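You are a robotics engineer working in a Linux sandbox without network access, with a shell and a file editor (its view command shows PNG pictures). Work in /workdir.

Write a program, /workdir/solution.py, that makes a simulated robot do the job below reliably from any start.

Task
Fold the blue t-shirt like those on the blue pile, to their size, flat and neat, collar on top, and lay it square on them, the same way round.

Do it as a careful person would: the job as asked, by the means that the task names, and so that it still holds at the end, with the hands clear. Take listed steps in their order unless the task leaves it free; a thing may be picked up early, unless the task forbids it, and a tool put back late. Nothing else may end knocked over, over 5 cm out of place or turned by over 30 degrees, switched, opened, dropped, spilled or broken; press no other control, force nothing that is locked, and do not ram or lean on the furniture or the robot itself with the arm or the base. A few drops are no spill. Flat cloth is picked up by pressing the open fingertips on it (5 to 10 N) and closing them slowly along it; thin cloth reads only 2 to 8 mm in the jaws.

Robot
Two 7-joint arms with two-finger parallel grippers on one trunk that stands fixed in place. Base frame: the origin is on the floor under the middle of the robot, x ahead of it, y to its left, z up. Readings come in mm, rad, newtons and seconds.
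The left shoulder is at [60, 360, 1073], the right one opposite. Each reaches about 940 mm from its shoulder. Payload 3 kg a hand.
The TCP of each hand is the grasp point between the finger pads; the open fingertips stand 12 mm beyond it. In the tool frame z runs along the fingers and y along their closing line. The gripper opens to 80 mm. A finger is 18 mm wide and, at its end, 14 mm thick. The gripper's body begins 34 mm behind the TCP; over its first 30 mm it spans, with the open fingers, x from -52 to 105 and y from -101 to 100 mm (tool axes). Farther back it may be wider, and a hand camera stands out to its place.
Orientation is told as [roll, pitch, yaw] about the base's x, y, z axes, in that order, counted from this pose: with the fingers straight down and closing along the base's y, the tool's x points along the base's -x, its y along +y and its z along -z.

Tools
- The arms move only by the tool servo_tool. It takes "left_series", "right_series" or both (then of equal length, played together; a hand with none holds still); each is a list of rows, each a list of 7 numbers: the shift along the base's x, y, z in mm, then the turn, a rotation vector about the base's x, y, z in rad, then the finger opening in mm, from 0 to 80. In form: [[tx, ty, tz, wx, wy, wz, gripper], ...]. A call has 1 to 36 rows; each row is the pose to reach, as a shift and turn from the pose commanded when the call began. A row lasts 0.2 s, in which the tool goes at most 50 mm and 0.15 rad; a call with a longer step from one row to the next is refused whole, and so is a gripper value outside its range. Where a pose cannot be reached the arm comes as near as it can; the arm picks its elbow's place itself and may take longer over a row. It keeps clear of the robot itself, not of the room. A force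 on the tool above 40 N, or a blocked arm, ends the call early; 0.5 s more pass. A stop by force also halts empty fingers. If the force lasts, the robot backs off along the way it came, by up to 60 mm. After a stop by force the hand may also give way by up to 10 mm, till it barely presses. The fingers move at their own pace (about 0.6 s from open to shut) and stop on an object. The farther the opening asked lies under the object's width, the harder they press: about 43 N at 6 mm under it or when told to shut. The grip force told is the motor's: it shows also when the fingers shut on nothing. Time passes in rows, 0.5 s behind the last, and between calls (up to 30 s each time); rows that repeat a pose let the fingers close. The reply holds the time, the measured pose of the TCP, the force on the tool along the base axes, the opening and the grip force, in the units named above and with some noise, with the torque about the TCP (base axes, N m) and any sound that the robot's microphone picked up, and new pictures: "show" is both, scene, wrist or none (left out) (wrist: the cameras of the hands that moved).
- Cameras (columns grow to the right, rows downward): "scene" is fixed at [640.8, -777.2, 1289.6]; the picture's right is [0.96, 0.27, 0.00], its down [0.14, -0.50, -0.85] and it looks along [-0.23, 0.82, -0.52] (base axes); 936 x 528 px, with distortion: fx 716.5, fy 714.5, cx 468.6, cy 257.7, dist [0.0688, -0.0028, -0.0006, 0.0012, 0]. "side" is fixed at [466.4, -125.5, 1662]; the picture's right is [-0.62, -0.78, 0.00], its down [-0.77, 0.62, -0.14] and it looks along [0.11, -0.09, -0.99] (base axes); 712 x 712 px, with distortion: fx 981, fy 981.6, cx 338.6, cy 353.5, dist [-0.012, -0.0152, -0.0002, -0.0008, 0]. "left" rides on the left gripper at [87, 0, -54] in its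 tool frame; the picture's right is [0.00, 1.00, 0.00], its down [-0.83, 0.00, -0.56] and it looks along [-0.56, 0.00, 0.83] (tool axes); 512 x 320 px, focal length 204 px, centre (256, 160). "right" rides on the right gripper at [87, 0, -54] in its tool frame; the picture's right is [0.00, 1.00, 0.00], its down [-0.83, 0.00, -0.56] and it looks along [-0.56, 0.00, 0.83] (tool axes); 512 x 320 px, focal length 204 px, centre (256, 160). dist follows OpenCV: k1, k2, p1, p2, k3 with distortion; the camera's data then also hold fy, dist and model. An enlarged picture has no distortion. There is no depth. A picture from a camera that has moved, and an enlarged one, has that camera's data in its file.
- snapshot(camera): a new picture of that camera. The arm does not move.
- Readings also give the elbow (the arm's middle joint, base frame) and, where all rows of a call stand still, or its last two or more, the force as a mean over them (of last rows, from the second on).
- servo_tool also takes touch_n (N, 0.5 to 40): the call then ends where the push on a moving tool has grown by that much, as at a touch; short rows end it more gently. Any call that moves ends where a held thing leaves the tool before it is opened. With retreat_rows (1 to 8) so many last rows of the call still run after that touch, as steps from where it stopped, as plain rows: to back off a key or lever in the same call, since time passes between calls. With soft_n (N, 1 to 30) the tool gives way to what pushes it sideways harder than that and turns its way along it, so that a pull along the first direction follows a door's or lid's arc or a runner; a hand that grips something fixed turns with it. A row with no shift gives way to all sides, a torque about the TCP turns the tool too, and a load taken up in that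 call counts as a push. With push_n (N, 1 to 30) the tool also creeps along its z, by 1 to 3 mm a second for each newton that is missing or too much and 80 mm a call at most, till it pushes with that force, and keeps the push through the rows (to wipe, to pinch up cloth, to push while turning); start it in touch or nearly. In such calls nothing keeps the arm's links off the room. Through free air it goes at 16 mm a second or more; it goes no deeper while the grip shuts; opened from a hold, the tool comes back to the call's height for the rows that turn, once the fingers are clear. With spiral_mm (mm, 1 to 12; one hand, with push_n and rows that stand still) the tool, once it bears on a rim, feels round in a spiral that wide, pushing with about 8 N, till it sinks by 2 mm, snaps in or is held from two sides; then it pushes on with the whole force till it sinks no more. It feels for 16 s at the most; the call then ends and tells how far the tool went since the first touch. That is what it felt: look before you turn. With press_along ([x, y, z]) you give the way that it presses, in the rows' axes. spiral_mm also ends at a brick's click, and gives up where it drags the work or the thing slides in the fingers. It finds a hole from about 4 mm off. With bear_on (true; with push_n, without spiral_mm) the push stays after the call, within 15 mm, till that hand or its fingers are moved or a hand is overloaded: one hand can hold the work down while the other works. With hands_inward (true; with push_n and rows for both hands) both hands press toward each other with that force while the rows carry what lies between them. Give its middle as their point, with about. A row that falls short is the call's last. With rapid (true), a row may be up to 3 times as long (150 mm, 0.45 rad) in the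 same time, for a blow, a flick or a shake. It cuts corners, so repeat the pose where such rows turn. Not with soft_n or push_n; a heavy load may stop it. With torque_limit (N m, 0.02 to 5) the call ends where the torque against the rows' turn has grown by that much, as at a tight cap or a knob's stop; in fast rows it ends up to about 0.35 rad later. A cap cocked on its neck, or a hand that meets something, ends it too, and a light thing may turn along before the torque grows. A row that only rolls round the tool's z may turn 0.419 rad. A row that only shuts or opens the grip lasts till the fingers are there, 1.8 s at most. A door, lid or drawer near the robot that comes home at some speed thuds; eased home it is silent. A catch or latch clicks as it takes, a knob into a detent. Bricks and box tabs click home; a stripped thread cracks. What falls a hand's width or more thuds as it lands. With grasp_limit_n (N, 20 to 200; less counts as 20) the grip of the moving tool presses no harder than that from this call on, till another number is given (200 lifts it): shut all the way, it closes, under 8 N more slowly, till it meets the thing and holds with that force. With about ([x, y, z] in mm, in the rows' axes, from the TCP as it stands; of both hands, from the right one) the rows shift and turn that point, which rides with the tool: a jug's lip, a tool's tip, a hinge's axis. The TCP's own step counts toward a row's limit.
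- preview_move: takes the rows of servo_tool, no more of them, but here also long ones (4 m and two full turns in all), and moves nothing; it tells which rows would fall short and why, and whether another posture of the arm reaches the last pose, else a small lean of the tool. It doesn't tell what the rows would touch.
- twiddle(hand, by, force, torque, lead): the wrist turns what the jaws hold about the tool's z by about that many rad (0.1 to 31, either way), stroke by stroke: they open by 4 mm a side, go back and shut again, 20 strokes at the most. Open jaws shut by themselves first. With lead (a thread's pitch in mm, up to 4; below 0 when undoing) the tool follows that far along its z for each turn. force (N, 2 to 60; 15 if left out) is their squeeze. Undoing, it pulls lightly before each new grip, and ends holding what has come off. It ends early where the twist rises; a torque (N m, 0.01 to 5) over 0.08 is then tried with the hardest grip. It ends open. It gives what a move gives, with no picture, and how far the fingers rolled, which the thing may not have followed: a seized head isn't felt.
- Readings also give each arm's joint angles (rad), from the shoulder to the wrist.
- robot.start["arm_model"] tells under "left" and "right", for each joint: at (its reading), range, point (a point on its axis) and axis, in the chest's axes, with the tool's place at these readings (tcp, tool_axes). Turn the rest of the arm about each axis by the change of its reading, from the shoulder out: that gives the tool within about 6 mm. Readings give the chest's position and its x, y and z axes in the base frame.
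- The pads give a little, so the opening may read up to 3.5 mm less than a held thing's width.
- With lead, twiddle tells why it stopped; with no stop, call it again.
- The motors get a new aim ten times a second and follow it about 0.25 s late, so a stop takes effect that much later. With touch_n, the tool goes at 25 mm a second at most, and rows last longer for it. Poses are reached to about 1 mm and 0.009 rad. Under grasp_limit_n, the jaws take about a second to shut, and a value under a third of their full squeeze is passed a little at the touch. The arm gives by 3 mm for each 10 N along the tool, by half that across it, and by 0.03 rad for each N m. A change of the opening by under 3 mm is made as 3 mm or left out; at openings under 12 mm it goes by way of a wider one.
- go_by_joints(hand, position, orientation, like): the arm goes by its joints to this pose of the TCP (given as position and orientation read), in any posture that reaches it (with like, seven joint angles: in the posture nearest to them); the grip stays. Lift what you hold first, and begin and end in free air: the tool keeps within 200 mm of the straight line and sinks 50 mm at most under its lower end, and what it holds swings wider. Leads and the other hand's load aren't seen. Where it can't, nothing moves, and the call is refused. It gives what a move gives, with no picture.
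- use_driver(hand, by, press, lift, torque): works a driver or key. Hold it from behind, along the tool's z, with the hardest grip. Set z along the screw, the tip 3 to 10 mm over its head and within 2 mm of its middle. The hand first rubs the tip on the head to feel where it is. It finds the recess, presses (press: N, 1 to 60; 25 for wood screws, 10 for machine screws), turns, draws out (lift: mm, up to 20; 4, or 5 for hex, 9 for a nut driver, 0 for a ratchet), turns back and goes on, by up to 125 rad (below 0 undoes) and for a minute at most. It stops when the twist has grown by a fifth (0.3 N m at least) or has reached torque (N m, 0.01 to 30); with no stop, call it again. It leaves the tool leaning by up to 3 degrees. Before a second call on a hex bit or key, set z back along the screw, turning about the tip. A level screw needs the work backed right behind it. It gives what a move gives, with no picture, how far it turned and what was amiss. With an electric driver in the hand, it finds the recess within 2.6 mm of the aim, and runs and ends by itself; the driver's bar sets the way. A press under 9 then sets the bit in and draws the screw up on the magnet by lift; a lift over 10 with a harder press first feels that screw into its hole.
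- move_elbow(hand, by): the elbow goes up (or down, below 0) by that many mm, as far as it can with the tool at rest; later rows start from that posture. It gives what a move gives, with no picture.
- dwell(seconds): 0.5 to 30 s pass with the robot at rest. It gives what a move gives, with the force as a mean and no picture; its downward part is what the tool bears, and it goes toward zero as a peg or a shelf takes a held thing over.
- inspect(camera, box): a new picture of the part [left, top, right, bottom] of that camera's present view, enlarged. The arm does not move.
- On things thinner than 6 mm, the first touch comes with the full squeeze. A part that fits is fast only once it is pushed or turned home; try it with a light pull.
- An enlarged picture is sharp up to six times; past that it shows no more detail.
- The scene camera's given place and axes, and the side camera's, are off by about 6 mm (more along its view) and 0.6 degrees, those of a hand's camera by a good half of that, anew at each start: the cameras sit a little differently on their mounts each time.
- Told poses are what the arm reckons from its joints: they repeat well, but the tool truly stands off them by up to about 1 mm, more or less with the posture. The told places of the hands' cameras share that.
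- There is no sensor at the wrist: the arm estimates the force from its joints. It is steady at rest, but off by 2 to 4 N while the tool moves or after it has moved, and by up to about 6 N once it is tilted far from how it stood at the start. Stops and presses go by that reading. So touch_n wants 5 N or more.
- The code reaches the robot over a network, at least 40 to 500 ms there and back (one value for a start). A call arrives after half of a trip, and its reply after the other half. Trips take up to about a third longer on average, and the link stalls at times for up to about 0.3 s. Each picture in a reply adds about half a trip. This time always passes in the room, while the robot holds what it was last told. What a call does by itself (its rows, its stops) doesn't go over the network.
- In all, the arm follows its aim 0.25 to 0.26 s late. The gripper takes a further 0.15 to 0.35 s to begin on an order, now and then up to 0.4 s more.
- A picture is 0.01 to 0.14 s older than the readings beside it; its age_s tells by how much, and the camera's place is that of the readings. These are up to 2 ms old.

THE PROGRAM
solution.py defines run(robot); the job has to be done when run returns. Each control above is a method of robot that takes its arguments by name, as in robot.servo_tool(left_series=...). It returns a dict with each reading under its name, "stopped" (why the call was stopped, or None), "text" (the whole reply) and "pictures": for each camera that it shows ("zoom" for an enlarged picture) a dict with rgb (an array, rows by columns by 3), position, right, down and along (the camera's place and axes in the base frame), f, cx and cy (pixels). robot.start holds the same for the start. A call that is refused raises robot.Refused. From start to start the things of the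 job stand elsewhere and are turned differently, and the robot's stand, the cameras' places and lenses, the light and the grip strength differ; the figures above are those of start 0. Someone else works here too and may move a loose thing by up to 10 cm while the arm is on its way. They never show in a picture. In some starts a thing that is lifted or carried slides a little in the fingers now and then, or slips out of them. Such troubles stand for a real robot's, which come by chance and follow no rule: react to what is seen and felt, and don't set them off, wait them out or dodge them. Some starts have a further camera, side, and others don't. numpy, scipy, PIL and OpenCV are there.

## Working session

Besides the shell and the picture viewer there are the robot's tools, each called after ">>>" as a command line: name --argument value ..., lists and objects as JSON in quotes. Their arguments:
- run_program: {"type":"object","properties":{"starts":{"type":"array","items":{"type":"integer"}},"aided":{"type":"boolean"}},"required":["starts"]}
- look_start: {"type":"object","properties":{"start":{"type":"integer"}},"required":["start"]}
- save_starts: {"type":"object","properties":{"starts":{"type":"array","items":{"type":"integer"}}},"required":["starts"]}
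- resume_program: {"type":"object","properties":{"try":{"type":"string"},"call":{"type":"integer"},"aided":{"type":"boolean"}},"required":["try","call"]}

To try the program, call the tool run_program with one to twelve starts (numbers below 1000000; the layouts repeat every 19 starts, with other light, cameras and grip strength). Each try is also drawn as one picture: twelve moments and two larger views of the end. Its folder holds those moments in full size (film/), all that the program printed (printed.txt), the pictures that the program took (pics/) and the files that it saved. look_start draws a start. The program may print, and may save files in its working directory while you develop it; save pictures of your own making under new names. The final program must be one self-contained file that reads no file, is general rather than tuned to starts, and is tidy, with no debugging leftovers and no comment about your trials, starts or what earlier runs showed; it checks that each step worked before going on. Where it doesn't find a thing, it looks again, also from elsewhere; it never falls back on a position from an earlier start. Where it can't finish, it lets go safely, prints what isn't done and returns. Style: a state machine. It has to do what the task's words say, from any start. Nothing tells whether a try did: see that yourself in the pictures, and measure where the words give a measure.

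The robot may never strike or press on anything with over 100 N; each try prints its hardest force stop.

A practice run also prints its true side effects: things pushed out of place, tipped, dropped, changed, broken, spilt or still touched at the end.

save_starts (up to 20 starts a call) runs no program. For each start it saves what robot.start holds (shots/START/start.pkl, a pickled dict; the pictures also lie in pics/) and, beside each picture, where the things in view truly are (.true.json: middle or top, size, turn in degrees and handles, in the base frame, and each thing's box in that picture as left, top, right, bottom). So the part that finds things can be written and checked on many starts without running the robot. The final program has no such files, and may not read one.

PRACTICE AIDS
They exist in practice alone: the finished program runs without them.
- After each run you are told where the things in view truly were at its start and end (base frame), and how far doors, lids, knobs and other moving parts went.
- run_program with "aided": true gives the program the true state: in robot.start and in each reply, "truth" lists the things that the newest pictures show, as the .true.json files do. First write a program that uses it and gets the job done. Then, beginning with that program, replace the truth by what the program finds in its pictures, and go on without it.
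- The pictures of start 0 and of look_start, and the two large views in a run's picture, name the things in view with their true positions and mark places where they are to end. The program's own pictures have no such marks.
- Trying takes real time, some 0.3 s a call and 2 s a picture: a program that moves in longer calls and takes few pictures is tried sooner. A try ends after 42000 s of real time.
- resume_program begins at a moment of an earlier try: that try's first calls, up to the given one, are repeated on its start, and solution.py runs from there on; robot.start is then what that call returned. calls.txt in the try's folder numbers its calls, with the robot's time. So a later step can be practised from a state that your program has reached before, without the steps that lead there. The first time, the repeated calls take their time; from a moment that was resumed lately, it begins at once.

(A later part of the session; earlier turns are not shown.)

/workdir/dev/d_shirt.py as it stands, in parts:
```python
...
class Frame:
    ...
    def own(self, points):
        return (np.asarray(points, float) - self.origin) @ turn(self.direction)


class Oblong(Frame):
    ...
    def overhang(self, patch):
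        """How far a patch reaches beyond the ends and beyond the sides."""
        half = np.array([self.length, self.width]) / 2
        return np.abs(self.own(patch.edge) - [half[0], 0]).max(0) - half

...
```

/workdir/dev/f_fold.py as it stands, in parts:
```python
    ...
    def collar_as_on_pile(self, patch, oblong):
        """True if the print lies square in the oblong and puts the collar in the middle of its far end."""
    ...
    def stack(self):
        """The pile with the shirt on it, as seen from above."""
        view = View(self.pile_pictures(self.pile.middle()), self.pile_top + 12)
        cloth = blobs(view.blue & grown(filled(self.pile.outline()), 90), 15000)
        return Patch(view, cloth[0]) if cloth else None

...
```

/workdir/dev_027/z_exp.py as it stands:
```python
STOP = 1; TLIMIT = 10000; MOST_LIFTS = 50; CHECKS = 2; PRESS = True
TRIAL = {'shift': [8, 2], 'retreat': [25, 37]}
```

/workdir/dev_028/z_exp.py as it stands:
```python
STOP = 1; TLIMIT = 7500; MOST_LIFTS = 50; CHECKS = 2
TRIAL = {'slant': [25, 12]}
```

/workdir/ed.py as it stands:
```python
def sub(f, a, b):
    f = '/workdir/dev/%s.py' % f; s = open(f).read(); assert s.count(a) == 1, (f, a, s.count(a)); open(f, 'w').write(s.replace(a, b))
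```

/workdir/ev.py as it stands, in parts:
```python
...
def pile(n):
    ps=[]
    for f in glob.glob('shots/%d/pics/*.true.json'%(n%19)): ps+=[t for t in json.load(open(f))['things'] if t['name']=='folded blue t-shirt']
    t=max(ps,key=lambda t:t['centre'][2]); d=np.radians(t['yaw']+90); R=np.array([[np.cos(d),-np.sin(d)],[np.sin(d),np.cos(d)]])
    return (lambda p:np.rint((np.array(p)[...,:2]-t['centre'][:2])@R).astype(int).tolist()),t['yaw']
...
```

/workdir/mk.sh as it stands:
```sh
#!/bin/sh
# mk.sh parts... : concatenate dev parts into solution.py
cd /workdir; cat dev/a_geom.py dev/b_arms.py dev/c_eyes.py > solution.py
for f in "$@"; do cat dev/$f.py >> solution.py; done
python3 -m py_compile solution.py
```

```bash
cd /workdir && cat dev/d_shirt.py; sed -n 1,250p dev/e_job.py
```

```text
# ---------------------------------------------------------------- the shirt
# Shirt coordinates: along, from the collar's tips to the hem, and across.

HALF_OUTLINE = np.array([[16, 0], [12, 32], [0, 52], [17, 66], [40, 131], [104, 246], [180, 196],
                         [168, 160], [427, 161]], float)
OUTLINE = np.vstack([HALF_OUTLINE, (HALF_OUTLINE * [1, -1])[:0:-1]])
LEAST_SPAN = 142.0  # the hands pinch no closer together than this


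def resample(loop, spacing):
    """Evenly spaced points round a closed line, with their outward normals."""
    loop = np.asarray(loop, float)
    ahead = np.roll(loop, -1, 0)
    if np.sum(loop[:, 0] * ahead[:, 1] - loop[:, 1] * ahead[:, 0]) < 0:
        loop = loop[::-1]
    closed = np.vstack([loop, loop[:1]])
    run = np.r_[0, np.cumsum(np.linalg.norm(np.diff(closed, axis=0), axis=1))]
    marks = np.linspace(0, run[-1], max(8, int(run[-1] / spacing)), endpoint=False)
    points = np.stack([np.interp(marks, run, closed[:, k]) for k in (0, 1)], 1)
    tangent = ndi.gaussian_filter1d(points, 4.0 / spacing, axis=0, order=1, mode="wrap")
    normals = tangent[:, ::-1] * [1, -1]
    return points, normals / np.maximum(np.linalg.norm(normals, axis=1, keepdims=True), 1e-9)


EDGE, EDGE_NORMALS = resample(OUTLINE, 5.0)
NECK, NECK_NORMALS = EDGE[EDGE[:, 0] < 34], EDGE_NORMALS[EDGE[:, 0] < 34]


def find_motif(view, cloth, gear):
    """The frame of the print on the chest, from its yellow gear toward its white one."""
    bright = view.light > 1.9 * np.median(view.light[cloth])
    white = ndi.binary_fill_holes(bright & ~view.blue & ~grown(view.yellow, 3) & round_about(gear, 85))
    thickest = np.argmax(cv2.GaussianBlur(white.astype("f4"), (0, 0), 9))
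    small = GRID[white & round_about(GRID.reshape(-1, 2)[thickest], 25)]
    return Frame(gear, angle(small.mean(0) - gear) if len(small) else 0.0)


class Patch:
    """A piece of cloth in a view from above."""

    def __init__(self, view, blue):
        self.mask = mask = view.with_print(blue)
        gears = blobs(view.yellow & mask, 300)
        self.motif = find_motif(view, blue, GRID[gears[0]].mean(0)) if gears else None
        self.points = GRID[mask]
        self.centre = self.points.mean(0)
        self.area = mask.sum() * CELL ** 2
        rim = max(cv2.findContours(mask.astype("u1"), cv2.RETR_EXTERNAL, cv2.CHAIN_APPROX_NONE)[0],
                  key=len)[:, 0]
        self.edge, self.normals = resample(GRID[rim[:, 1], rim[:, 0]], 3.0)
        self.tree = cKDTree(np.c_[self.edge, 12 * self.normals])

    def inward(self, tip, radius=35):
        return unit(self.points[np.linalg.norm(self.points - tip, axis=1) < radius].mean(0) - tip)

    def nearest(self, point):
        return int(np.argmin(np.linalg.norm(self.edge - point, axis=1)))

    def inside_edge(self, near, depth):
        """The point that deep inside the nearest bit of the edge."""
        rim = self.edge[self.nearest(near)]
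        return rim + depth * self.inward(rim)

    def chord(self, first, count):
        """The line through a run of edge points, and how far the run bows from it."""
        run = self.edge[(first + np.sign(count) * np.arange(abs(count) + 1)) % len(self.edge)]
        line = Frame(run[0], angle(run[-1] - run[0]))
        return line, np.abs(line.own(run)[:, 1]).max()

    def is_plain(self, tip):
        """True for a corner between two long straight edges, which a sleeve's tip is not."""
        return all(self.chord(self.nearest(tip) + 3 * way, 41 * way)[1] < 14 for way in (1, -1))

    def side_tips(self, frame, along):
        """The outermost point of each side near that far along a frame, in its coordinates."""
        own = frame.own(self.edge)
        aside = 0.8 * np.abs(own[:, 0] - along)
        return [own[np.argmax(side * own[:, 1] - aside)] for side in (1, -1)]

    def corners(self, least=0.35):
        """(sharpness, point) of the outline's outward corners, sharpest first."""
        before, after = np.roll(self.edge, 10, 0) - self.edge, np.roll(self.edge, -10, 0) - self.edge
        bend = -np.sum((before + after) * self.normals, 1) / 60
        peaks = (bend == ndi.maximum_filter1d(bend, 13, mode="wrap")) & (bend > least)
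        return sorted(zip(bend[peaks], self.edge[peaks]), key=lambda item: -item[0])


class Frame:
    """Coordinates on the table: along a direction from an origin, and across to its left."""

    def __init__(self, origin, direction):
        self.origin, self.direction = np.asarray(origin, float), direction

    def place(self, points):
        return self.origin + np.asarray(points, float) @ turn(self.direction).T

    def own(self, points):
        return (np.asarray(points, float) - self.origin) @ turn(self.direction)


class Oblong(Frame):
    """The rectangle of a folded patch, from the middle of its end that lies against the direction."""

    def __init__(self, patch, direction):
        for _ in range(3):
            off = wrap(np.arctan2(*patch.normals.T[::-1]) - direction - np.pi / 2, np.pi)
            direction += np.mean(off[np.abs(off) < 0.3]) if (np.abs(off) < 0.3).any() else 0.0
        edge, normals = patch.edge @ turn(direction), patch.normals @ turn(direction)
        left, right = (side * np.percentile(side * edge[side * normals[:, 1] > 0.8, 1], 70) for side in (1, -1))
        super().__init__(turn(direction) @ [edge[:, 0].min(), (left + right) / 2], direction)
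        self.patch, self.length, self.width = patch, np.ptp(edge[:, 0]), left - right
        self.fill = patch.area / (self.length * self.width)

    def middle(self):
        return self.place([self.length / 2, 0])

    def outline(self):
        return self.place([[a * self.length, c * self.width / 2]
                           for a, c in ((0, 1), (1, 1), (1, -1), (0, -1))])

    def overhang(self, patch):
        """How far a patch reaches beyond the ends and beyond the sides."""
        half = np.array([self.length, self.width]) / 2
        return np.abs(self.own(patch.edge) - [half[0], 0]).max(0) - half

    def near_corners(self, inset):
        """The frame between two places that far inside the near corners, and their span."""
        inner = self.own(GRID[~grown(~self.patch.mask, inset)])
        left, right = (inner[np.argmax(side * inner[:, 1] - inner[:, 0])] for side in (1, -1))
        skew = np.clip(angle(left - right) - np.pi / 2, -0.12, 0.12)
        return Frame(self.place((left + right) / 2), self.direction + skew), max(dist(left, right), LEAST_SPAN)


def find_neck(patch, frame):
    """(fit from 0 to 1, the point between the collar's tips) for a shirt that lies about in that frame."""
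    origins = frame.place(np.mgrid[-30:76:3, -45:46:3].reshape(2, -1).T)
    found = []
    for direction in frame.direction + np.linspace(-0.21, 0.21, 7):
        points = origins[:, None] + NECK @ turn(direction).T
        normals = np.broadcast_to(12 * NECK_NORMALS @ turn(direction).T, points.shape)
        apart = patch.tree.query(np.dstack([points, normals]), distance_upper_bound=14)[0]
        fit = np.clip(1 - apart / 14, 0, 1).mean(1)
        found.append((fit.max(), origins[np.argmax(fit)]))
    return max(found, key=lambda item: item[0])


def find_hem(patch, expected=None):
    """The hem's corners, left one first as seen from the collar, or None.

    The hem is a straight edge of the body's width, far from the print, with a straight side
    square to one end at least. Less is asked of an edge that lies where the hem is expected.
    """
    corners = [patch.nearest(tip) for _, tip in patch.corners(0.27)]
    best = (1.45, None)
    for first in corners:
        for last in corners:
            count = (last - first) % len(patch.edge)
            length = dist(patch.edge[first], patch.edge[last])
            if not 215 < length < 350 or 3 * count > length + 60:
                continue
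            hem = patch.chord(first, count)[0]
            if patch.motif and hem.own(patch.motif.origin)[1] < 165:
                continue
            sides = [(way, *patch.chord(end - 6 * way, -30 * way)) for end, way in ((first, 1), (last, -1))]
            square, other = sorted(((way * wrap(side.direction - hem.direction - np.pi / 2), bow)
                                    for way, side, bow in sides), key=lambda side: abs(side[0]))
            flaw = np.linalg.norm([max((300 - length) / 75, (length - 300) / 45),
                                   patch.chord(first + 7, count - 14)[1] / 22, hem.own(patch.edge)[:, 1].min() / 45,
                                   square[0] / 0.3, square[1] / 12, (other[0] + 0.15) / 0.6, other[1] / 25,
                                   (hem.own(patch.centre)[0] - length / 2) / 110])
            if expected is not None and dist(hem.place([length / 2, 0]), expected) < 45:
                flaw /= 2
            best = min(best, (flaw, patch.edge[[last, first]]), key=lambda item: item[0])
    return best[1]
# ---------------------------------------------------------------- the job

TOUCH = 13.0  # height of the TCP when the fingertips touch
SHIRT_LENGTH = 427.0
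HEM_SPAN = 284.0
NEAREST = 250.0  # cloth hangs no nearer to the robot than this
WORK_DEPTH = 675.0  # of the free room behind the table's edge
CLOSE_LEAN = 0.22
CREEP = 1.5  # per row, where the fingertips may meet the table
GATHER = 50.0  # the opening with which the folded packet is pinched
LAYING_PATH = ((1.1, 1.08), (0.82, 0.93), (0.5, 0.69), (0.23, 0.42), (0.05, 0.23))  # along, up; in packet lengths
MOST_LIFTS = 140


def report(*words):
    print(*words)


def hand_line(left, right):
    """The direction from the right hand's place to the left one's."""
    return np.pi / 2 + wrap(angle(left - right) - np.pi / 2)


def area_points(outline):
    """Points spread over the edge and the inside of an outline."""
    outline = np.asarray(outline, "f4")
    low, high = outline.min(0), outline.max(0)
    grid = np.mgrid[low[0]:high[0]:35, low[1]:high[1]:35].reshape(2, -1).T
    inner = [p for p in grid if cv2.pointPolygonTest(outline, tuple(p), True) > 15]
    return np.vstack([resample(outline, 25)[0], *inner])


def trapezium(near, near_half, far, far_half):
    return area_points([[near, -near_half], [far, -far_half], [far, far_half], [near, near_half]])


class Job:
    """The state machine: each state does one step, checks it and returns the next state."""

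    def __init__(self, robot):
        self.robot, self.arms = robot, Arms(robot)
        self.holding, self.twist = set(), {}
        self.lifts = self.misses = self.ropes = self.spreads = self.hem_lays = self.folds = 0
        self.table = self.pile = self.pile_top = None
        self.shirt = self.grip = self.axis = self.spot = self.packet = None
        self.clutter = self.room = None
        self.pile_moved = self.laid = False

    # ------------------------------------------------------------ looking

    def go(self, goals):
        """Take hands to their poses; one that is idle and empty goes aside."""
        aside = {h: parked(h) for h in HANDS if h not in self.holding}
        level = self.table + 160 if self.table else max(self.arms.pose[h][2] for h in HANDS)
        if self.arms.travel({**aside, **goals}, level):
            return True
        self.arms.travel(aside, level)
        return self.arms.travel({**aside, **goals}, level)

    def snapshot(self, hand):
        picture = self.robot.snapshot(camera=hand)["pictures"][hand]
        return {**picture, "rgb": picture["rgb"][:FINGERS_ROW]}

    def photograph(self, hand, eye, zooms=ZOOMS):
        """Pictures with the hand's camera looking straight down from eye."""
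        pose = np.array([0, 0, 0, -SIDE[hand] * np.pi, 0.55, 0, 80])
        pose[:3] = eye - tool_axes(pose) @ CAMERA
        other = balls(OTHER[hand], self.arms.pose[OTHER[hand]])
        while self.holding and gap(balls(hand, pose), other) < 50 and abs(pose[1] - eye[1]) < 250:
            pose[1] += 25 * SIDE[hand]
        self.go({hand: pose})
        return [self.snapshot(hand)] + [self.robot.inspect(camera=hand, box=box)["pictures"]["zoom"] for box in zooms]

    def look(self, hand="right", above=3.0, over=None):
        """See the work place anew with a free hand's camera, and find the shirt in it."""
        x, y = (max(self.edge + 120, 430), self.middle[1] + 50 * len(self.holding)) if over is None else over
        for eye in ([x, y], [x - 90, y - 100], [x + 100, y + 200]):
            view = View(self.photograph(hand, at(eye, self.table + (540 if self.holding else 580))), self.table + above)
            top = view.shown_at(self.pile.outline(), self.pile_top)
            pile = filled(cv2.convexHull(np.vstack([self.pile.outline(), top]).astype("f4"))[:, 0])
            in_place = grown(view.blue | view.yellow | ~view.seen, 25)[filled(top)].mean() > 0.96
            self.pile_moved = not (self.holding or in_place)
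            cloth = blobs(view.blue & ~grown(pile, 10) & self.worktop, 4000)
            if cloth:
                self.shirt = Patch(view, cloth[0])
                if not self.holding:
                    self.map_clutter(view, self.shirt.mask)
                return self.shirt
        self.shirt = None
        return None

    def map_clutter(self, view, shirt):
        """Note what else stands on the table, and how much room is left round it."""
        things = view.seen & ~view.green & ~view.grey & ~grown(shirt, 8) & (GRID[..., 0] > self.edge + 15)
        self.clutter = self.clutter & ~(view.seen & ~grown(shirt, 8))
        for thing in blobs(things, 150):
            self.clutter |= thing
        taken = self.clutter | filled(self.pile.outline()) | (~self.worktop & (GRID[..., 0] > self.edge))
        self.room = CELL * (ndi.distance_transform_edt(~taken) - ndi.distance_transform_edt(taken))

    def heights(self, points):
        """How high things may stand at these places."""
        own = self.pile.own(points[:, :2]) - [self.pile.length / 2, 0]
        on_pile = np.all(np.abs(own) < [self.pile.length / 2 + 15, self.pile.width / 2 + 15], axis=1)
        return np.where(on_pile, self.pile_top + 5, self.table + 55 * self.clutter[cell(points)])

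    def find_spot(self, footprint, reaches, directions, inside, least=0.0):
        """The frame in which a footprint keeps clearest of other things and within the arms' reach.

        reaches holds (hand, point, farthest); the points inside have to be well on the table,
        and at least that far ahead of the robot.
        """
        origins = GRID[::7, ::7].reshape(-1, 2)
        origins = origins[(np.abs(origins[:, 0] - self.edge - 130) < 150)
                          & (np.abs(origins[:, 1] - self.middle[1]) < 400)]
        best = (np.inf, None)
        for direction in directions:
            places = origins[:, None] + footprint @ turn(direction).T
            cost = np.sum(np.clip(20 - self.room[cell(places)], 0, None) ** 2, 1) / 60
            cost += np.sum(np.clip(self.edge + 20 - places[..., 0], 0, None), 1) / 15
            cost += 40 * abs(direction - np.mean(directions))
            nearest = origins[:, 0] + np.min(np.asarray(inside) @ turn(direction)[0])
            cost += 30 * np.clip(max(self.edge + 35, least) - nearest, 0, None) + 0.7 * (origins[:, 0] - self.edge)
            for hand, point, farthest in reaches:
                away = np.linalg.norm(origins + turn(direction) @ point - shoulder(hand)[:2], axis=1)
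                cost += 2 * np.clip(away - farthest, 0, None) + 0.5 * np.clip(330 - away, 0, None)
                cost += 0.1 * np.clip(away - farthest + 80, 0, None)
            if cost.min() < best[0]:
                best = (cost.min(), Frame(origins[np.argmin(cost)], direction))
        return best[1]

    # ------------------------------------------------------------ handling

    def plan(self, grips, slack=np.pi / 2, base=None):
        """(cost, poses) for pinching at {hand: (place, yaw)}, or None."""
        z = (base or self.table) + TOUCH + 2
        return plan_pinch({h: (at(xy, z), yaw) for h, (xy, yaw) in grips.items()}, slack, self.heights,
                          {h: self.arms.pose[h] for h in self.holding})

    def plan_pair(self, first, second):
        """Poses for a pinch with both hands, if possible the left one at the first place; or None."""
        for left, right in ((first, second), (second, first)):
            line = hand_line(left, right)
            if -0.5 < line < np.pi + 0.2 and min(left[0], right[0]) > self.edge + 12:
                plan = self.plan({"left": (left, line - np.pi), "right": (right, line)})
                if plan and arms_gap({h: pose + 110 * np.eye(7)[2] for h, pose in plan[1].items()}) > 5:
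                    return plan[1]
        return None

    def pinch(self, poses, opening=36.0):
        """Press the open fingertips on the cloth and close them; True if every hand has cloth."""
        arms = self.arms
        self.lifts += 1
        self.misses += 1
        high = {h: np.r_[pose[:2], pose[2] + 110, pose[3:6], opening] for h, pose in poses.items()}
        if not (self.go(high) and arms.move({h: {"z": poses[h][2] + 65} for h in poses})):
            return False
        for hand, pose in poses.items():
            for _ in range(2):
                arms.move({hand: {"z": pose[2] + 7}, "step": 10}, {hand: {"z": pose[2] - 4}, "step": CREEP}, touch_n=5)
                if arms.pose[hand][2] < pose[2] + 30:
                    break
        still = {h: {} for h in poses}
        shut = {h: {"grip": 0} for h in poses}
        touched = {h: arms.pose[h][2] for h in poses}
        if not arms.move({**still, "rows": 4}, {**shut, "rows": 5}, {**still, "rows": 2}, push_n=7):
            arms.move({h: {"z": min(arms.pose[h][2], touched[h] - 2)} for h in poses}, {**still, "rows": 4})
        self.holding |= set(poses)
        line = hand_line(arms.place("left"), arms.place("right"))
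        self.twist.update({h: arms.pose[h][3] - line for h in poses})
        if self.has_cloth(poses):
            self.misses = 0
        return not self.misses

    def has_cloth(self, hands):
        return all(self.arms.width(h) > 0.6 for h in hands)

    def carry(self, *legs, **options):
        """Move with cloth in the fingers; True if it is still there."""
        return self.arms.move(*legs, **options) and self.has_cloth(self.holding)

    def let_go(self, hands, opening=30.0):
        hands = list(hands)
        self.holding -= set(hands)
        if hands:
            self.arms.move({**{h: {"grip": opening} for h in hands}, "rows": 1},
                           {**{h: {} for h in hands}, "rows": 3},
                           {**{h: {"z": self.arms.pose[h][2] + 60} for h in hands}, "step": 25})

    def pair_leg(self, middle, line, span, z, **options):
        """A leg that has the hands span apart on a line; close together, their wrists lean apart."""
        return {**{h: {"p": at(middle + SIDE[h] * span / 2 * heading(line), z), "yaw": line + self.twist[h],
                       "lean": -SIDE[h] * heading(line) * CLOSE_LEAN * (span < 200)} for h in HANDS}, **options}

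    def close_pair(self, frame, span):
        """Poses for pinching close together, on either side of a frame's origin."""
        line = frame.direction + np.pi / 2
        return {h: within_reach(h, np.array([*frame.place([0, SIDE[h] * span / 2]), self.table + TOUCH + 2,
                                             line - np.pi * (h == "left"),
                                             *(-SIDE[h] * CLOSE_LEAN * heading(line)), 40.0])) for h in HANDS}

    def above_things(self, legs, cover=0.0):
        """The legs, raised where the hands would come down on the table, the pile or the clutter.

        The grippers' bodies also keep above a cover of that thickness.
        """
        lowest = np.vstack([FINGERTIPS * [2, 1, 1], UNDERSIDE + [0, 0, cover]])
        for k, leg in enumerate(legs):
            for hand, rows in self.arms.rows(legs[:k + 1]).items():
                for pose in rows[-2:] if hand in leg and "p" in leg[hand] else ():
                    deep = sunk(pose - 8 * np.eye(7)[2], lowest, self.heights)
                    leg[hand]["p"] = at(leg[hand]["p"], max(leg[hand]["p"][2], pose[2] + deep if deep else 0))
        return legs

    @staticmethod
    def farthest(leg):
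        return max(dist(leg[h]["p"][:2], shoulder(h)[:2]) for h in HANDS)

    def span(self):
        return dist(self.arms.place("left")[:2], self.arms.place("right")[:2])

    def hang(self, over, aim, height, span):
        """Lift the cloth with both hands till it hangs over a place, the hands on the line aim."""
        arms = self.arms
        left, right = arms.place("left")[:2], arms.place("right")[:2]
        middle, apart, line = (left + right) / 2, dist(left, right), hand_line(left, right)
        ways, low = [], min(arms.pose[h][2] for h in HANDS)
        for twist in (self.twist, {"left": -np.pi, "right": 0.0}):
            for rise in ([0.6, 0.9, 1, 1, 1], [0.25, 0.35, 0.55, 0.85, 1], [0.2, 0.2, 0.25, 0.4, 1]):
                self.twist = twist
                legs = [{h: {"z": max(arms.pose[h][2], self.table + 100)} for h in HANDS}]
                for t, part in zip(np.linspace(0, 1, 5), rise):
                    legs.append(self.pair_leg(middle + (over - middle) * t, line + (aim - line) * t,
                                              apart + (span - apart) * t, max(self.table + height * part, low)))
                    for h in HANDS:
                        legs[-1][h]["lean"] = arms.pose[h][4:6] * min(1.0, 2 - 2 * part)
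                ways.append((min(arms.clearance(legs), 20), legs, twist))
        clear, legs, self.twist = max(ways, key=lambda way: way[0])
        return clear > -10 and self.carry(*legs)

    def lay(self, spot, aim, depth, span, far):
        """Touch the hanging cloth down that far along a spot, and draw it out to the spot's origin.

        An end that comes to the table's edge is then set back from it.
        """
        def leg(along, height, back=0.0, **options):
            leg = self.pair_leg(spot.place([along, 0]), aim, span, self.table + height, **options)
            for hand in HANDS:
                leg[hand]["p"] += max(0.0, self.edge + 50 - leg[hand]["p"][0]) * back * np.array([1, 0, 1 - back])
            return leg
```

```bash
cd /workdir && sed -n 250,540p dev/e_job.py; cat dev/x_dev.py dev/y_hooks.py dev/z_exp.py
```

```text
            return leg

        while far > 220 and self.farthest(leg(far, 0)) > 905:
            far -= 10
        return self.carry(*self.above_things([
            leg(far, depth + 50), leg(far, depth + 50, rows=3), leg(far - 10, depth, step=30),
            leg(far - 55, min(depth - 35, far - 20), step=30), leg(90, 105, step=35), leg(30, 50, step=35),
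            leg(0, 30, step=20), leg(0, 30, 0.5, step=20), leg(0, 25, 1.0, step=20)]))

    def spread_spot(self, span, depth):
        ends = [[0, span / 2], [0, -span / 2]]
        reaches = [("left", ends[0], 820), ("right", ends[1], 820), ("left", [depth, span / 2], 900),
                   ("right", [depth, -span / 2], 900), ("left", [330, 145], 840), ("right", [330, -145], 840)]
        shape = [[-15, span / 2], [-15, -span / 2], [100, -175], [depth, -175], [depth, 175], [100, 175]]
        return self.find_spot(area_points(shape), reaches, np.linspace(-0.2, 0.3, 6), np.add(ends, [60, 0]), NEAREST + 80)

    # ------------------------------------------------------------ states

    def survey(self):
        """Find the mat, the table's height and its edge."""
        z = min(self.arms.pose[h][2] for h in HANDS)
        for x, y in ((430, -20), (650, 150), (650, -250)):
            pictures = [self.photograph("right", np.array([x, y - shift, 1340.0]), ())[0] for shift in (0, 220)]
            rows, columns = cell([[x + 380, y + 150], [x + 50, y - 370]])
            rough = level_of(pictures, GRID[rows[0]:rows[1], columns[0]:columns[1]], np.arange(z - 550, z - 50, 5.0))
            view = View(pictures, rough)
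            mats = blobs(ndi.binary_closing(view.green, iterations=3), 60000)
            if not mats:
                continue
            low, high = np.percentile(GRID[mats[0]], [0.2, 99.8], axis=0)
            bare = np.minimum(ndi.distance_transform_edt(mats[0]) * CELL, 90)
            away = np.linalg.norm(GRID - shoulder("right")[:2], axis=2)
            spot = GRID[np.unravel_index(np.argmax(bare - np.abs(away - 600) / 8), bare.shape)]
            self.table = rough
            self.table = self.feel("right", spot, rough + 45, rough - 30)
            if self.table is not None:
                self.edge, self.middle = low[0] - 22, (low + high) / 2 + [0, 130]
                self.worktop = np.all((GRID > low - [150, 0]) & (GRID < high + [80, 330]), axis=2)
                self.clutter = np.zeros_like(self.worktop)
                self.arms.bound = self.edge + WORK_DEPTH
                return self.find_pile
        report("Not done: the table's mat was not found.")
        return None

    def feel(self, hand, place, highest, lowest):
        """The height of the surface at a place, by touch; None if nothing is met."""
        pose = within_reach(hand, np.array([*place, highest + TOUCH, -SIDE[hand] * 1.7, 0, 0, 20]))
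        self.go({hand: pose + [0, 0, 100, 0, 0, 0, 0]})
        self.arms.move({hand: aim_at(pose)})
        self.arms.move({hand: {"z": lowest + TOUCH}, "step": CREEP}, touch_n=6)
        return self.arms.place(hand)[2] - TOUCH if self.arms.now["stopped"] else None

    def pile_pictures(self, near):
        return self.photograph("left", at([max(near[0] - 20, 400), near[1]], self.table + 540))

    def measure_pile(self, pictures, top):
        """The pile's rectangle, from its fold toward its collar; None if nothing like it shows."""
        view = View(pictures, top - 8)
        found = []
        parts = [part for cloth in blobs(view.blue, 20000) for part in lobes(view.with_print(cloth), 70)]
        for cloth in (blob for part in parts for blob in blobs(part & view.blue, 15000)):
            patch = Patch(view, cloth)
            if patch.motif:
                box = cv2.boxPoints(cv2.minAreaRect(patch.points.astype("f4")))
                long_side = max(box[1] - box[0], box[2] - box[1], key=np.linalg.norm)
                pile = Oblong(patch, angle(long_side * np.sign(long_side @ (patch.centre - patch.motif.origin))))
                if pile.fill > 0.85 and 1.05 < pile.length / pile.width < 1.45:
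                    found.append(pile)
        if self.pile:
            found = [pile for pile in found if dist(pile.middle(), self.pile.middle()) < 140]
        return max(found, key=lambda pile: pile.fill, default=None)

    def find_pile(self):
        """Tell the pile from the crumpled shirt by its straight sides, and feel its height."""
        for shift in (300, 100, 500, -100):
            eye = [self.edge + 200, min(self.middle[1] + shift, 350)]
            pile = self.measure_pile(self.pile_pictures(eye), self.table + 40)
            if not pile:
                continue
            pictures = self.pile_pictures(pile.middle())
            top = self.feel("left", pile.middle(), self.table + 85, self.table + 8)
            pile = top and self.measure_pile(pictures, top)
            if pile:
                self.pile, self.pile_top = pile, top
                return self.assess
        report("Not done: the pile of folded shirts was not found.")
        return None

    def assess(self):
        """With empty hands, see how the shirt lies and choose the next step."""
        laid_hem = sum(self.arms.place(h)[:2] for h in HANDS) / 2 if self.hem_lays and self.holding else None
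        self.let_go(self.holding)
        if self.lifts > MOST_LIFTS:
            report("Not done: the shirt could not be spread, folded and laid on the pile.")
            return None
        if not self.look():
            return self.clear_pile
        if self.pile_moved:
            self.lifts += 1
            return self.find_pile
        hem = find_hem(self.shirt, laid_hem)
        state = hem is not None and self.choose_by_hem(hem)
        if not state and self.shirt.area > 60000 and self.spreads < 6:
            state = self.choose_pair()
        return state or self.hang_by_corner

    def choose_by_hem(self, hem):
        """The next step for a shirt whose hem shows, or None."""
        direction = angle(hem[0] - hem[1]) - np.pi / 2
        frame = Frame(hem.mean(0) - SHIRT_LENGTH * heading(direction), direction)
        if not self.shirt.motif and abs(wrap(direction)) < 0.7:
            if self.lies_flat(frame):
                self.folds = 0
                return self.fold_sides
            if self.hem_lays:
                return self.choose_sleeves(frame)
        if self.hem_lays > 2:
            return None
        depth = 12 + 7 * (self.misses % 3)
        places = [self.shirt.inside_edge(tip - 16 * side * heading(direction + np.pi / 2) + 8 * heading(direction), 0)
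                  - depth * heading(direction) for side, tip in zip((1, -1), hem)]
        self.grip = self.plan_pair(*places)
        return self.grip and self.hang_by_hem

    def choose_sleeves(self, frame):
        """Hanging by its sleeves brings the shirt's front and back into line."""
        self.grip = self.plan_pair(*(self.shirt.inside_edge(frame.place(tip), 18 + 7 * (self.misses % 3))
                                     for tip in self.shirt.side_tips(frame, 125)))
        return self.spread if self.grip and self.spreads < 7 else None

    def lies_flat(self, frame):
        """Find the shirt's axis, from its collar; True if the outline is that of an open shirt."""
        fit, neck = find_neck(self.shirt, frame)
        axis = Frame(neck, angle(frame.place([SHIRT_LENGTH, 0]) - neck))
        own = axis.own(self.shirt.edge)
        bands = [own[np.abs(own[:, 0] - along) < 20, 1] for along in (120, 250, 340)]
        if fit < 0.79 - 0.012 * self.spreads or own[:, 0].max() < 380 or min(map(len, bands)) < 10:
            return False
        self.axis = Frame(neck, axis.direction + (bands[2].max() + bands[2].min()) / 2 / 340)
        return all(np.ptp(band) > 298 and min(band.max(), -band.min()) > 135 for band in bands)

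    def corner_places(self):
        """(worth, tip, place to pinch) for the corners of the shirt that lie well on the table."""
        found = []
        for sharpness, tip in self.shirt.corners():
            place = tip + (26 + 14 * (self.misses % 3)) * self.shirt.inward(tip)
            if place[0] > self.edge + 15:
                found.append((sharpness - max(0.0, 40 - self.room[cell(place)]) / 15, tip, place))
        return found

    def choose_pair(self):
        """Choose a corner that hung lowest, a sleeve if possible, and the one farthest from it."""
        corners = self.corner_places()
        lowest = [(worth + tip[0] / 120 - 1.5 * self.shirt.is_plain(tip), tip, place)
                  for worth, tip, place in corners if tip[0] > self.shirt.centre[0] + 40]
        pairs = [(a[0] + b[0] + dist(a[1], b[1]) / 110, a[2], b[2])
                 for a in lowest for b in corners if dist(a[1], b[1]) > 260 and b[1][0] < a[1][0]]
        for _, a, b in sorted(pairs, key=lambda pair: -pair[0])[:5]:
            self.grip = self.plan_pair(a, b)
            if self.grip:
                return self.spread
        return None

    def best_corner(self, hand, merit):
        """Poses for pinching the corner of most merit that the hand can get at."""
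        best = (-np.inf, None)
        for worth, tip, place in self.corner_places():
            if all(dist(tip, self.arms.place(h)[:2]) > 140 for h in self.holding):
                plan = self.plan({hand: (place, yaw_to_face(hand, place - tip))})
                if plan:
                    best = max(best, (worth + merit(tip) - 0.03 * plan[0], plan[1]), key=lambda item: item[0])
        return best[1]

    def hang_by_corner(self):
        """Begin anew from a corner in the right hand; a far one was not held last."""
        self.ropes = 2 if self.lifts > 3 and self.shirt.area < 50000 else 1
        self.spreads = self.hem_lays = 0
        self.grip = self.best_corner("right", lambda tip: tip[0] / 150 * (self.lifts > 0))
        return self.draw_out

    def draw_out(self):
        """Hang the shirt from the right hand and draw it out on the table like a rope."""
        if not (self.grip and self.pinch(self.grip, 44)):
            self.lifts += not self.grip
            return self.assess
        self.ropes -= 1
        reaches = [("right", [410, 0], 850), ("left", [410, 0], 790), ("right", [0, 0], 780)]
        spot = self.find_spot(trapezium(-30, 50, 440, 100), reaches, np.linspace(0.5, 1.3, 9), [[-20, 50]])

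        def leg(along, height, **options):
            return {"right": {"p": at(spot.place([along, 0]), self.table + height), "yaw": spot.direction,
                              "lean": (0, 0)}, **options}

        if not self.carry({"right": {"z": self.table + 400}}, leg(410, 570), leg(410, 570, rows=2), leg(380, 490),
                          leg(0, 130, step=35)):
            return self.recover
        self.twist["right"] = 0.0
        return self.take_tail

    def take_tail(self):
        """Take the drawn-out shirt by its other end, which is a true corner."""
        if not self.look("left"):
            return self.recover
        held = self.arms.place("right")[:2]
        drawn_out = np.linalg.norm(self.shirt.edge - held, axis=1).max() > 290
        if self.ropes <= (0 if drawn_out else -2):
            self.grip = self.best_corner("left", lambda tip: dist(tip, held) / 150)
            return self.spread
        self.carry({"right": {"z": self.table + 60}})
        self.let_go(["right"], 60)
        self.grip = self.best_corner("right", lambda tip: dist(tip, held) / 150)
        return self.draw_out

    def spread(self):
        """Stretch the shirt between two of its corners and lay it out toward the robot."""
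        if not self.grip:
            return self.recover
        if not self.pinch(self.grip, 44):
            self.let_go(self.grip, 44)
            return self.take_tail if self.holding and self.misses < 3 else self.recover
        self.spreads, self.hem_lays = self.spreads + 1, 0
        spot = self.spread_spot(450, 330)
        over, aim = spot.place([230, 0]), spot.direction + np.pi / 2
        if not self.hang(over, aim, 500, np.clip(self.span(), 240, 440)):
            return self.recover
        self.arms.move(self.pair_leg(over, aim, 470, self.table + 500, step=20), touch_n=6)
        span = self.span() - 20
        depth = 330 if span > 400 else 430
        spot = self.spread_spot(span, depth)
        laid = self.has_cloth(HANDS) and self.lay(spot, spot.direction + np.pi / 2, depth, span, depth + 30)
        return self.assess if laid else self.recover

    def recover(self):
        """After a slip or a stop, put the shirt down on the free part of the mat."""
        kept = [h for h in ("right", "left") if h in self.holding and self.has_cloth([h])][:1]
        self.let_go(self.holding - set(kept), 60)
        self.lifts += 1
        for hand in kept:
            self.go({})
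            spot = self.find_spot(trapezium(0, 130, 300, 130), [(hand, [230, 0], 800)], [0.0], [[0, 0]])
            self.arms.move({hand: {"z": self.table + 560}}, {hand: {"p": at(spot.place([230, 0]), self.table + 560)}},
                           {hand: {"p": at(spot.place([70, 0]), self.table + 110)}})
        return self.assess

    def hem_leg(self, along, height, **options):
        return self.pair_leg(self.spot.place([along, 0]), self.spot.direction + np.pi / 2, HEM_SPAN,
                             self.table + height, **options)

    def hang_by_hem(self):
        """Hang the shirt by its hem, lay its chest down, and see which face is up."""
        if not self.pinch(self.grip, 34):
            return self.assess
        self.hem_lays += 1
        reaches = [(h, [SHIRT_LENGTH - 17, HEM_SPAN / 2 * SIDE[h]], 885) for h in HANDS]
        spot = self.spot = self.find_spot(area_points(OUTLINE), reaches, np.linspace(-0.4, 0.4, 9),
                                          [[50, 70], [50, -70]], NEAREST + 160)
        leg, first = self.hem_leg, max(-45.0, NEAREST - spot.origin[0])
        if not (self.hang(spot.place([130, 0]), spot.direction + np.pi / 2, 500, HEM_SPAN)
                and self.carry(leg(first, 500), leg(first, 500, rows=3), leg(first + 10, 420, step=30),
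                               leg(35, 385, step=30), leg(245, 185, step=30))):
            return self.recover
        chest = round_about(spot.place([125, 0]), 90)
        for hand in HANDS:
            if blobs(View([self.snapshot(hand)], self.table + 8).yellow & chest, 500):
                return self.lay_sideways
        return self.lay_away

    def lay_away(self):
        """Draw the shirt out away from the robot."""
        end = SHIRT_LENGTH - 10
        legs = [self.hem_leg(end - 55, 66, step=30), self.hem_leg(end, 22, step=20)]
        return self.assess if self.carry(*self.above_things(legs)) else self.recover

    def lay_sideways(self):
        """Lay the hem's corners one behind the other, so that the hands can change places."""
        ends = [[0, HEM_SPAN / 2], [0, -HEM_SPAN / 2]]
        reaches = [(h, end, 860) for h in HANDS for end in ends]
        spot = self.find_spot(trapezium(-60, 170, 300, 160), reaches, [0.1 - np.pi / 2], ends)
        aim = spot.direction + np.pi / 2
        self.twist = {"left": -np.pi, "right": 0.7}
        laid = (self.carry(self.hem_leg(190, 470)) and self.hang(spot.place([150, 0]), aim, 470, HEM_SPAN)
                and self.lay(spot, aim, 410, HEM_SPAN, 270))
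        return self.assess if laid else self.recover
# ================= development hooks
import time, pickle
T0 = time.time()
def LOG(*a):
    with open('log.txt', 'a') as f: print(*a, file=f)
def I(v): return np.rint(np.asarray(v, float)).astype(int).tolist()
class Spy:
    def __init__(s, robot): s.robot = robot; s.start = robot.start; s.Refused = robot.Refused; s.n = 0; s.t = robot.start['time_s']; s.truth = None; s.k = 0; s.seed = int(robot.start['pictures']['scene']['rgb'].sum()) if robot.start['pictures'].get('scene') else 0
    def __getattr__(s, name):
        f = getattr(s.robot, name)
        def call(**kw):
            r = f(**kw); s.n += 1; s.t = r.get('time_s', s.t)
            for l in r['text'].split('\n'):
                if name in ('move_elbow', 'go_by_joints') and l.startswith('time_s'): LOG('   ' + name, kw['hand'], np.round(r[kw['hand']+'_joint angles'], 1))
                elif name != 'move_elbow' and 'out of reach' in l or (l.startswith('stopped') and 'as was asked' not in l): LOG('   !! #%d' % s.n, l[:210])
            if 'passed its limit' in r['text'] or 'blocked' in r['text'] or 'would meet' in r['text']:
                LOG('      ', {k: r[k] for k in r if k.split('_', 1)[-1] in ('position', 'orientation', 'contact_force', 'torque', 'joint angles', 'elbow', 'grip_width')}, {k: v for k, v in kw.items() if 'series' not in k})
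            for t in r.get('truth') or []:
                if t['name'] == 'blue t-shirt': s.truth = t
            return r
        return call
    def tr(s):
        t = s.truth
        if t: LOG('   truth', I(t['own_corners'] + [t['neck']]) if 'own_corners' in t else '', {k: v for k, v in t.items() if k not in ('name', 'own_corners', 'neck', 'box', 'handles')})
def report(*w): LOG('REPORT', *w)
_J = Job; _V = View; CUR = {}
class View(_V):
    def __init__(s, pictures, z):
        super().__init__(pictures, z)
        if len(pictures) > 2:
            job = CUR['job']; job.robot.k += 1
            cv2.imwrite('top_%02d_%s.jpg' % (job.robot.k, CUR['last']), s.rgb[..., ::-1], [1, 95])
def state_line(job, *a):
    r = job.arms.now
    LOG('[%.0f/%.0f #%d]' % (time.time()-T0, job.robot.t, job.robot.n), *a)
class Job(_J):
    def __init__(s, robot): super().__init__(Spy(robot)); CUR['job'] = s; CUR['last'] = 'start'; CUR['state'] = ''
    def pinch(s, poses, *a):
        ok = super().pinch(poses, *a); r = s.arms.now; CUR['last'] = CUR['state']
        LOG('   pinch', {h[0]: (I(r[h+'_position']), r[h+'_grip_width'], np.round(p[3:6], 1).tolist(), round(r[h+'_joint angles'][2], 1)) for h, p in poses.items()})
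        return ok
    def look(s, *a, **k):
        p = super().look(*a, **k); t = s.robot.truth
        if p: LOG('   look %d area %d gear %s' % (s.robot.k, p.area/1000, p.motif and I(p.motif.origin)), t and (I(t['own_corners']+[t['neck']]) if 'own_corners' in t else '', t.get('lies_open'), t.get('top_z')))
        return p
    def lies_flat(s, frame):
        ok = super().lies_flat(frame); LOG('   flat', ok, 'fit %.2f' % find_neck(s.shirt, frame)[0], s.axis and (I(s.axis.origin), round(s.axis.direction, 2))); return ok
    def as_wide_as_pile(s, o):
        own = o.own(o.patch.edge)
        prof = [(I(own[np.abs(own[:, 0] - a) < 8, 1].max()), I(own[np.abs(own[:, 0] - a) < 8, 1].min())) for a in np.linspace(45, o.length - 20, 7)]
        LOG('   oblong L %.0f W %.0f out %.0f fill %.2f' % (o.length, o.width, o.overhang(o.patch)[1], o.fill), I(o.origin), '%.2f' % o.direction, ' '.join('%d/%d' % p for p in prof), 'gear', o.patch.motif and I(o.own(o.patch.motif.origin)))
        return super().as_wide_as_pile(o)
    def snapshot(s, hand):
        p = super().snapshot(hand)
        if CUR['state'] in ('lay_on_pile', 'fold_in_half'): cv2.imwrite('hang_%d_%s.jpg' % (s.robot.n, hand), p['rgb'][..., ::-1])
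        return p
    def check(s):
        n = super().check(); s.robot.tr(); shot('end%d' % s.robot.n); w = CUR.get('stack'); pile = s.pile
        if w: own = pile.own(w.edge); LOG('   CHECK along', I([own[:, 0].min(), own[:, 0].max() - pile.length]), 'across', I([own[:, 1].max() - pile.width / 2, -own[:, 1].min() - pile.width / 2]))
        if PRESS and not n: press(s)
        COUNT['checks'] = COUNT.get('checks', 0) + 1
        return None if STOP and COUNT['checks'] >= CHECKS else n
    def collar_as_on_pile(s, patch, oblong):
        pile, model = s.pile, s.pile.patch.motif
        if patch.motif: LOG('   COLLAR skew %.2f' % wrap(patch.motif.direction - oblong.direction - model.direction + pile.direction), I(oblong.own(patch.motif.place(model.own(pile.place([pile.length, 0])))) - [oblong.length, 0]))
        return super().collar_as_on_pile(patch, oblong)
    def sides_below(s, *a):
        r = super().sides_below(*a); LOG('   SIDES', I(r)); return r
    def stack(s):
        CUR['stack'] = super().stack(); return CUR['stack']
    def carry(s, *legs, **k):
        if CUR['state'] not in FILM: return super().carry(*legs, **k)
        ok = True
        for n in range(0, len(legs), 2):
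            ok = ok and super().carry(*legs[n:n + 2], **k); shot('%03d_%s' % (s.robot.n, CUR['state']))
        return ok
    def find_spot(s, *a):
        f = super().find_spot(*a); LOG('   spot', I(f.origin), '%.2f' % f.direction); return f
    def measure_pile(s, pics, top):
        p = CUR['whole'] = super().measure_pile(pics, top)
        LOG('   pile', p and (I(p.middle()), '%.1f' % (np.degrees(p.direction)-90), I([p.width, p.length]), '%.2f' % p.fill), 'top %.0f table %.0f edge %.0f' % (top, s.table, s.edge)); return p
    def let_go(s, hands, *a):
        if hands: LOG('   let go', {h[0]: (I(s.arms.place(h)), s.arms.width(h)) for h in hands})
        return super().let_go(hands, *a)
def run(robot):
    job = Job(robot); state = getattr(job, FIRST) if isinstance(FIRST, str) else FIRST(job)
    try:
        while state and time.time()-T0 < TLIMIT:
            CUR['state'] = state.__name__; state_line(job, state.__name__)
            state = state()
            if STOP > 1 and state and state.__name__ in ('assess', 'recover', 'begin_anew') and CUR['state'].startswith(('fold', 'take_p')):
                job.let_go(job.holding); job.look(); break
        job.let_go(job.holding); job.go({}); job.robot.tr()
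    except Exception:
        import traceback; LOG(traceback.format_exc())
PRESS = False; FIRST = 'survey'; TLIMIT = 4200; MOST_LIFTS = 13; TRIAL = {}; COUNT = {}; STOP = False; FILM = (); CHECKS = 1
def P(name, default):
    v = TRIAL.get(name)
    if v is None: return default
    COUNT[name] = COUNT.get(name, -1) + 1
    v = v[(CUR['job'].robot.seed if isinstance(v, list) else COUNT[name]) % len(v)]; COUNT[name] and isinstance(TRIAL[name], list) or LOG('   P', name, v); return v
def shot(name):
    job = CUR['job']; 'Fake' in str(job.robot.robot) or cv2.imwrite('shot_%s.jpg' % name, job.robot.snapshot(camera='scene')['pictures']['scene']['rgb'][..., ::-1])
def press(s):
    pile = s.pile; m = pile.middle()
    s.photograph('left', at([max(m[0] - 20, 400), m[1] - 110], s.table + 400), ZOOMS[:1]); s.photograph('left', at([max(m[0] - 20, 400), m[1] - 10], s.table + 400), ZOOMS[:1])
    for a in (22, 70):
        plan = s.plan({'left': (pile.place([a, 0]), yaw_to_close('left', heading(pile.direction + np.pi / 2)))}, 0.1, s.pile_top)
        if not plan: LOG('   no press plan'); return
        pose = plan[1]['left']; s.go({'left': np.r_[pose[:2], pose[2] + 110, pose[3:6], 70]})
        s.arms.move({'left': {'z': pose[2] + 45}}); s.arms.move({'left': {'z': pose[2] - 4}, 'step': 2}, touch_n=8); z = s.arms.pose['left'][2]
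        s.arms.move({'left': {'z': pose[2] + 110}}); CUR['last'] = 'press'; s.stack(); LOG('   PRESS', a, I(z - TOUCH - s.pile_top)); s.robot.tr()
STOP = 1; TLIMIT = 8500; MOST_LIFTS = 60; CHECKS = 2
TRIAL = {'slant': [25, 15]}
```

```bash
cd /workdir && python3 - <<'E'
from ed import sub
sub('f_fold', '''        stack = self.stack()
        if stack and self.pile.overhang(stack).max() < 21 and self.collar_as_on_pile(stack, self.pile):
''', '''        pile, stack = self.pile, self.stack()
        if (stack and pile.overhang(stack).max() < 21 and np.ptp(pile.own(stack.edge)[:, 1]) < pile.width + 30
                and self.collar_as_on_pile(stack, pile)):
''')
E
sed -i '/^TRIAL/d' dev/z_exp.py; cat dev/z_exp.py; ./mk.sh d_shirt e_job f_fold x_dev y_hooks z_exp; python3 synth.py runs/021_start66 364 -31 0.03; timeout 500 python3 fake.py /tmp/syn 4 4 5 5 6 7 7 7 7 2>&1 | tail -5; grep -n -E "Traceback|Error|^\[|SIDES" log.txt /tmp/log.txt /tmp/*/log.txt 2>/dev/null | tail -30; cat fake.py | head -30
```

```text
STOP = 1; TLIMIT = 8500; MOST_LIFTS = 60; CHECKS = 2
   spot [373, -20] 0.00
[20/297 #140] assess
   let go {'r': ([386, -244, 765], 3.0), 'l': ([386, 206, 765], 3.0)}
REPORT Not done: the shirt could not be spread, folded and laid on the pile.

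/tmp/fk/log.txt:65:[20/276 #133] spread
/tmp/fk/log.txt:69:[20/297 #140] assess
/tmp/syn/log.txt:1:[0/0 #0] survey
/tmp/syn/log.txt:2:[14/18 #7] find_pile
/tmp/syn/log.txt:5:[28/36 #18] assess
/tmp/syn/log.txt:7:[35/41 #22] hang_by_corner
/tmp/syn/log.txt:8:[35/41 #22] draw_out
/tmp/syn/log.txt:11:[467/68 #28] take_tail
/tmp/syn/log.txt:14:[662/76 #34] draw_out
/tmp/syn/log.txt:17:[1052/100 #40] take_tail
/tmp/syn/log.txt:19:[1143/103 #44] spread
/tmp/syn/log.txt:23:[1874/135 #51] assess
/tmp/syn/log.txt:28:[1924/142 #56] hang_by_hem
/tmp/syn/log.txt:31:[2432/175 #65] lay_away
/tmp/syn/log.txt:32:[2488/178 #66] assess
/tmp/syn/log.txt:36:[2537/186 #71] fold_sides
/tmp/syn/log.txt:44:[2957/228 #87] fold_sides
/tmp/syn/log.txt:51:[3748/282 #104] fold_sides
/tmp/syn/log.txt:52:[3748/282 #104] fold_in_half
/tmp/syn/log.txt:59:[4216/310 #112] put_on_pile
/tmp/syn/log.txt:63:[4240/320 #120] begin_anew
/tmp/syn/log.txt:64:[4240/320 #120] assess
/tmp/syn/log.txt:66:[4244/323 #124] hang_by_corner
/tmp/syn/log.txt:67:[4244/323 #124] draw_out
/tmp/syn/log.txt:70:[4761/351 #130] take_tail
/tmp/syn/log.txt:73:[5005/360 #136] draw_out
/tmp/syn/log.txt:77:[5573/392 #143] take_tail
/tmp/syn/log.txt:79:[5683/396 #147] spread
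/tmp/syn/log.txt:83:[6342/425 #154] assess
/tmp/syn/log.txt:86:[6390/432 #159] spread
# kinematic stand-in: python3 fake.py RUNDIR view numbers...   (views are shown in turn after each pinch)
import sys, glob, os, pickle, cv2, numpy as np
from scipy.spatial.transform import Rotation as R
D = os.path.abspath(sys.argv[1]); seq = [int(a) for a in sys.argv[2:]]
os.makedirs('/tmp/fk', exist_ok=True); os.chdir('/tmp/fk'); os.system('rm -f /tmp/fk/*')
G = {}; exec(open('/workdir/solution.py').read(), G)
DOWN = np.diag([-1., 1, -1])
class Fake:
    class Refused(Exception): pass
    def __init__(s):
        s.p = {'left': np.array([478., 82, 1003]), 'right': np.array([375., -393, 1009])}; s.R = {h: np.eye(3) for h in s.p}; s.g = {h: 80. for h in s.p}
        s.t = 0; s.k = 0; s.mingap = 999; s.start = s.reply()
    def pose(s, h):
        ax = s.R[h] @ DOWN; lean = G['unit'](ax[:2, 2]) * np.arccos(np.clip(-ax[2, 2], -1, 1))
        sp = R.from_rotvec([lean[1], -lean[0], 0]).as_matrix().T @ ax @ DOWN
        return np.array([*s.p[h], G['angle'](sp[:2, 0]), *lean, 0])
    def reply(s, stopped=None):
        r = dict(time_s=s.t, stopped=stopped, text='', pictures={})
        for h in s.p:
            r[h+'_position'] = s.p[h].tolist(); r[h+'_orientation'] = R.from_matrix(s.R[h]).as_euler('xyz').tolist(); r[h+'_grip_width'] = max(s.g[h], 3.)
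            r[h+'_elbow'] = G['balls'](h, s.pose(h))[-1, :3]; r[h+'_joint angles'] = [0]*7; r[h+'_contact_force'] = [0, 0, 0]
        return r
    def servo_tool(s, show=None, touch_n=None, push_n=None, rapid=False, **kw):
        ser = {h: np.array(kw[h+'_series']) for h in s.p if h+'_series' in kw}; p0 = dict(s.p); R0 = dict(s.R); m = 3 if rapid else 1
        if push_n: s.k = min(s.k+1, len(seq)-1)
        for h, a in ser.items():
            assert len(a) <= 36
            st = np.linalg.norm(np.diff(np.vstack([[0]*3, a[:, :3]]), axis=0), axis=1).max(); assert st <= 50*m, ('step', st)
            rs = R.from_rotvec(np.vstack([[0]*3, a[:, 3:6]])); assert (rs[1:]*rs[:-1].inv()).magnitude().max() <= .15*m, 'turn'
        for k in range(len(next(iter(ser.values())))):
```

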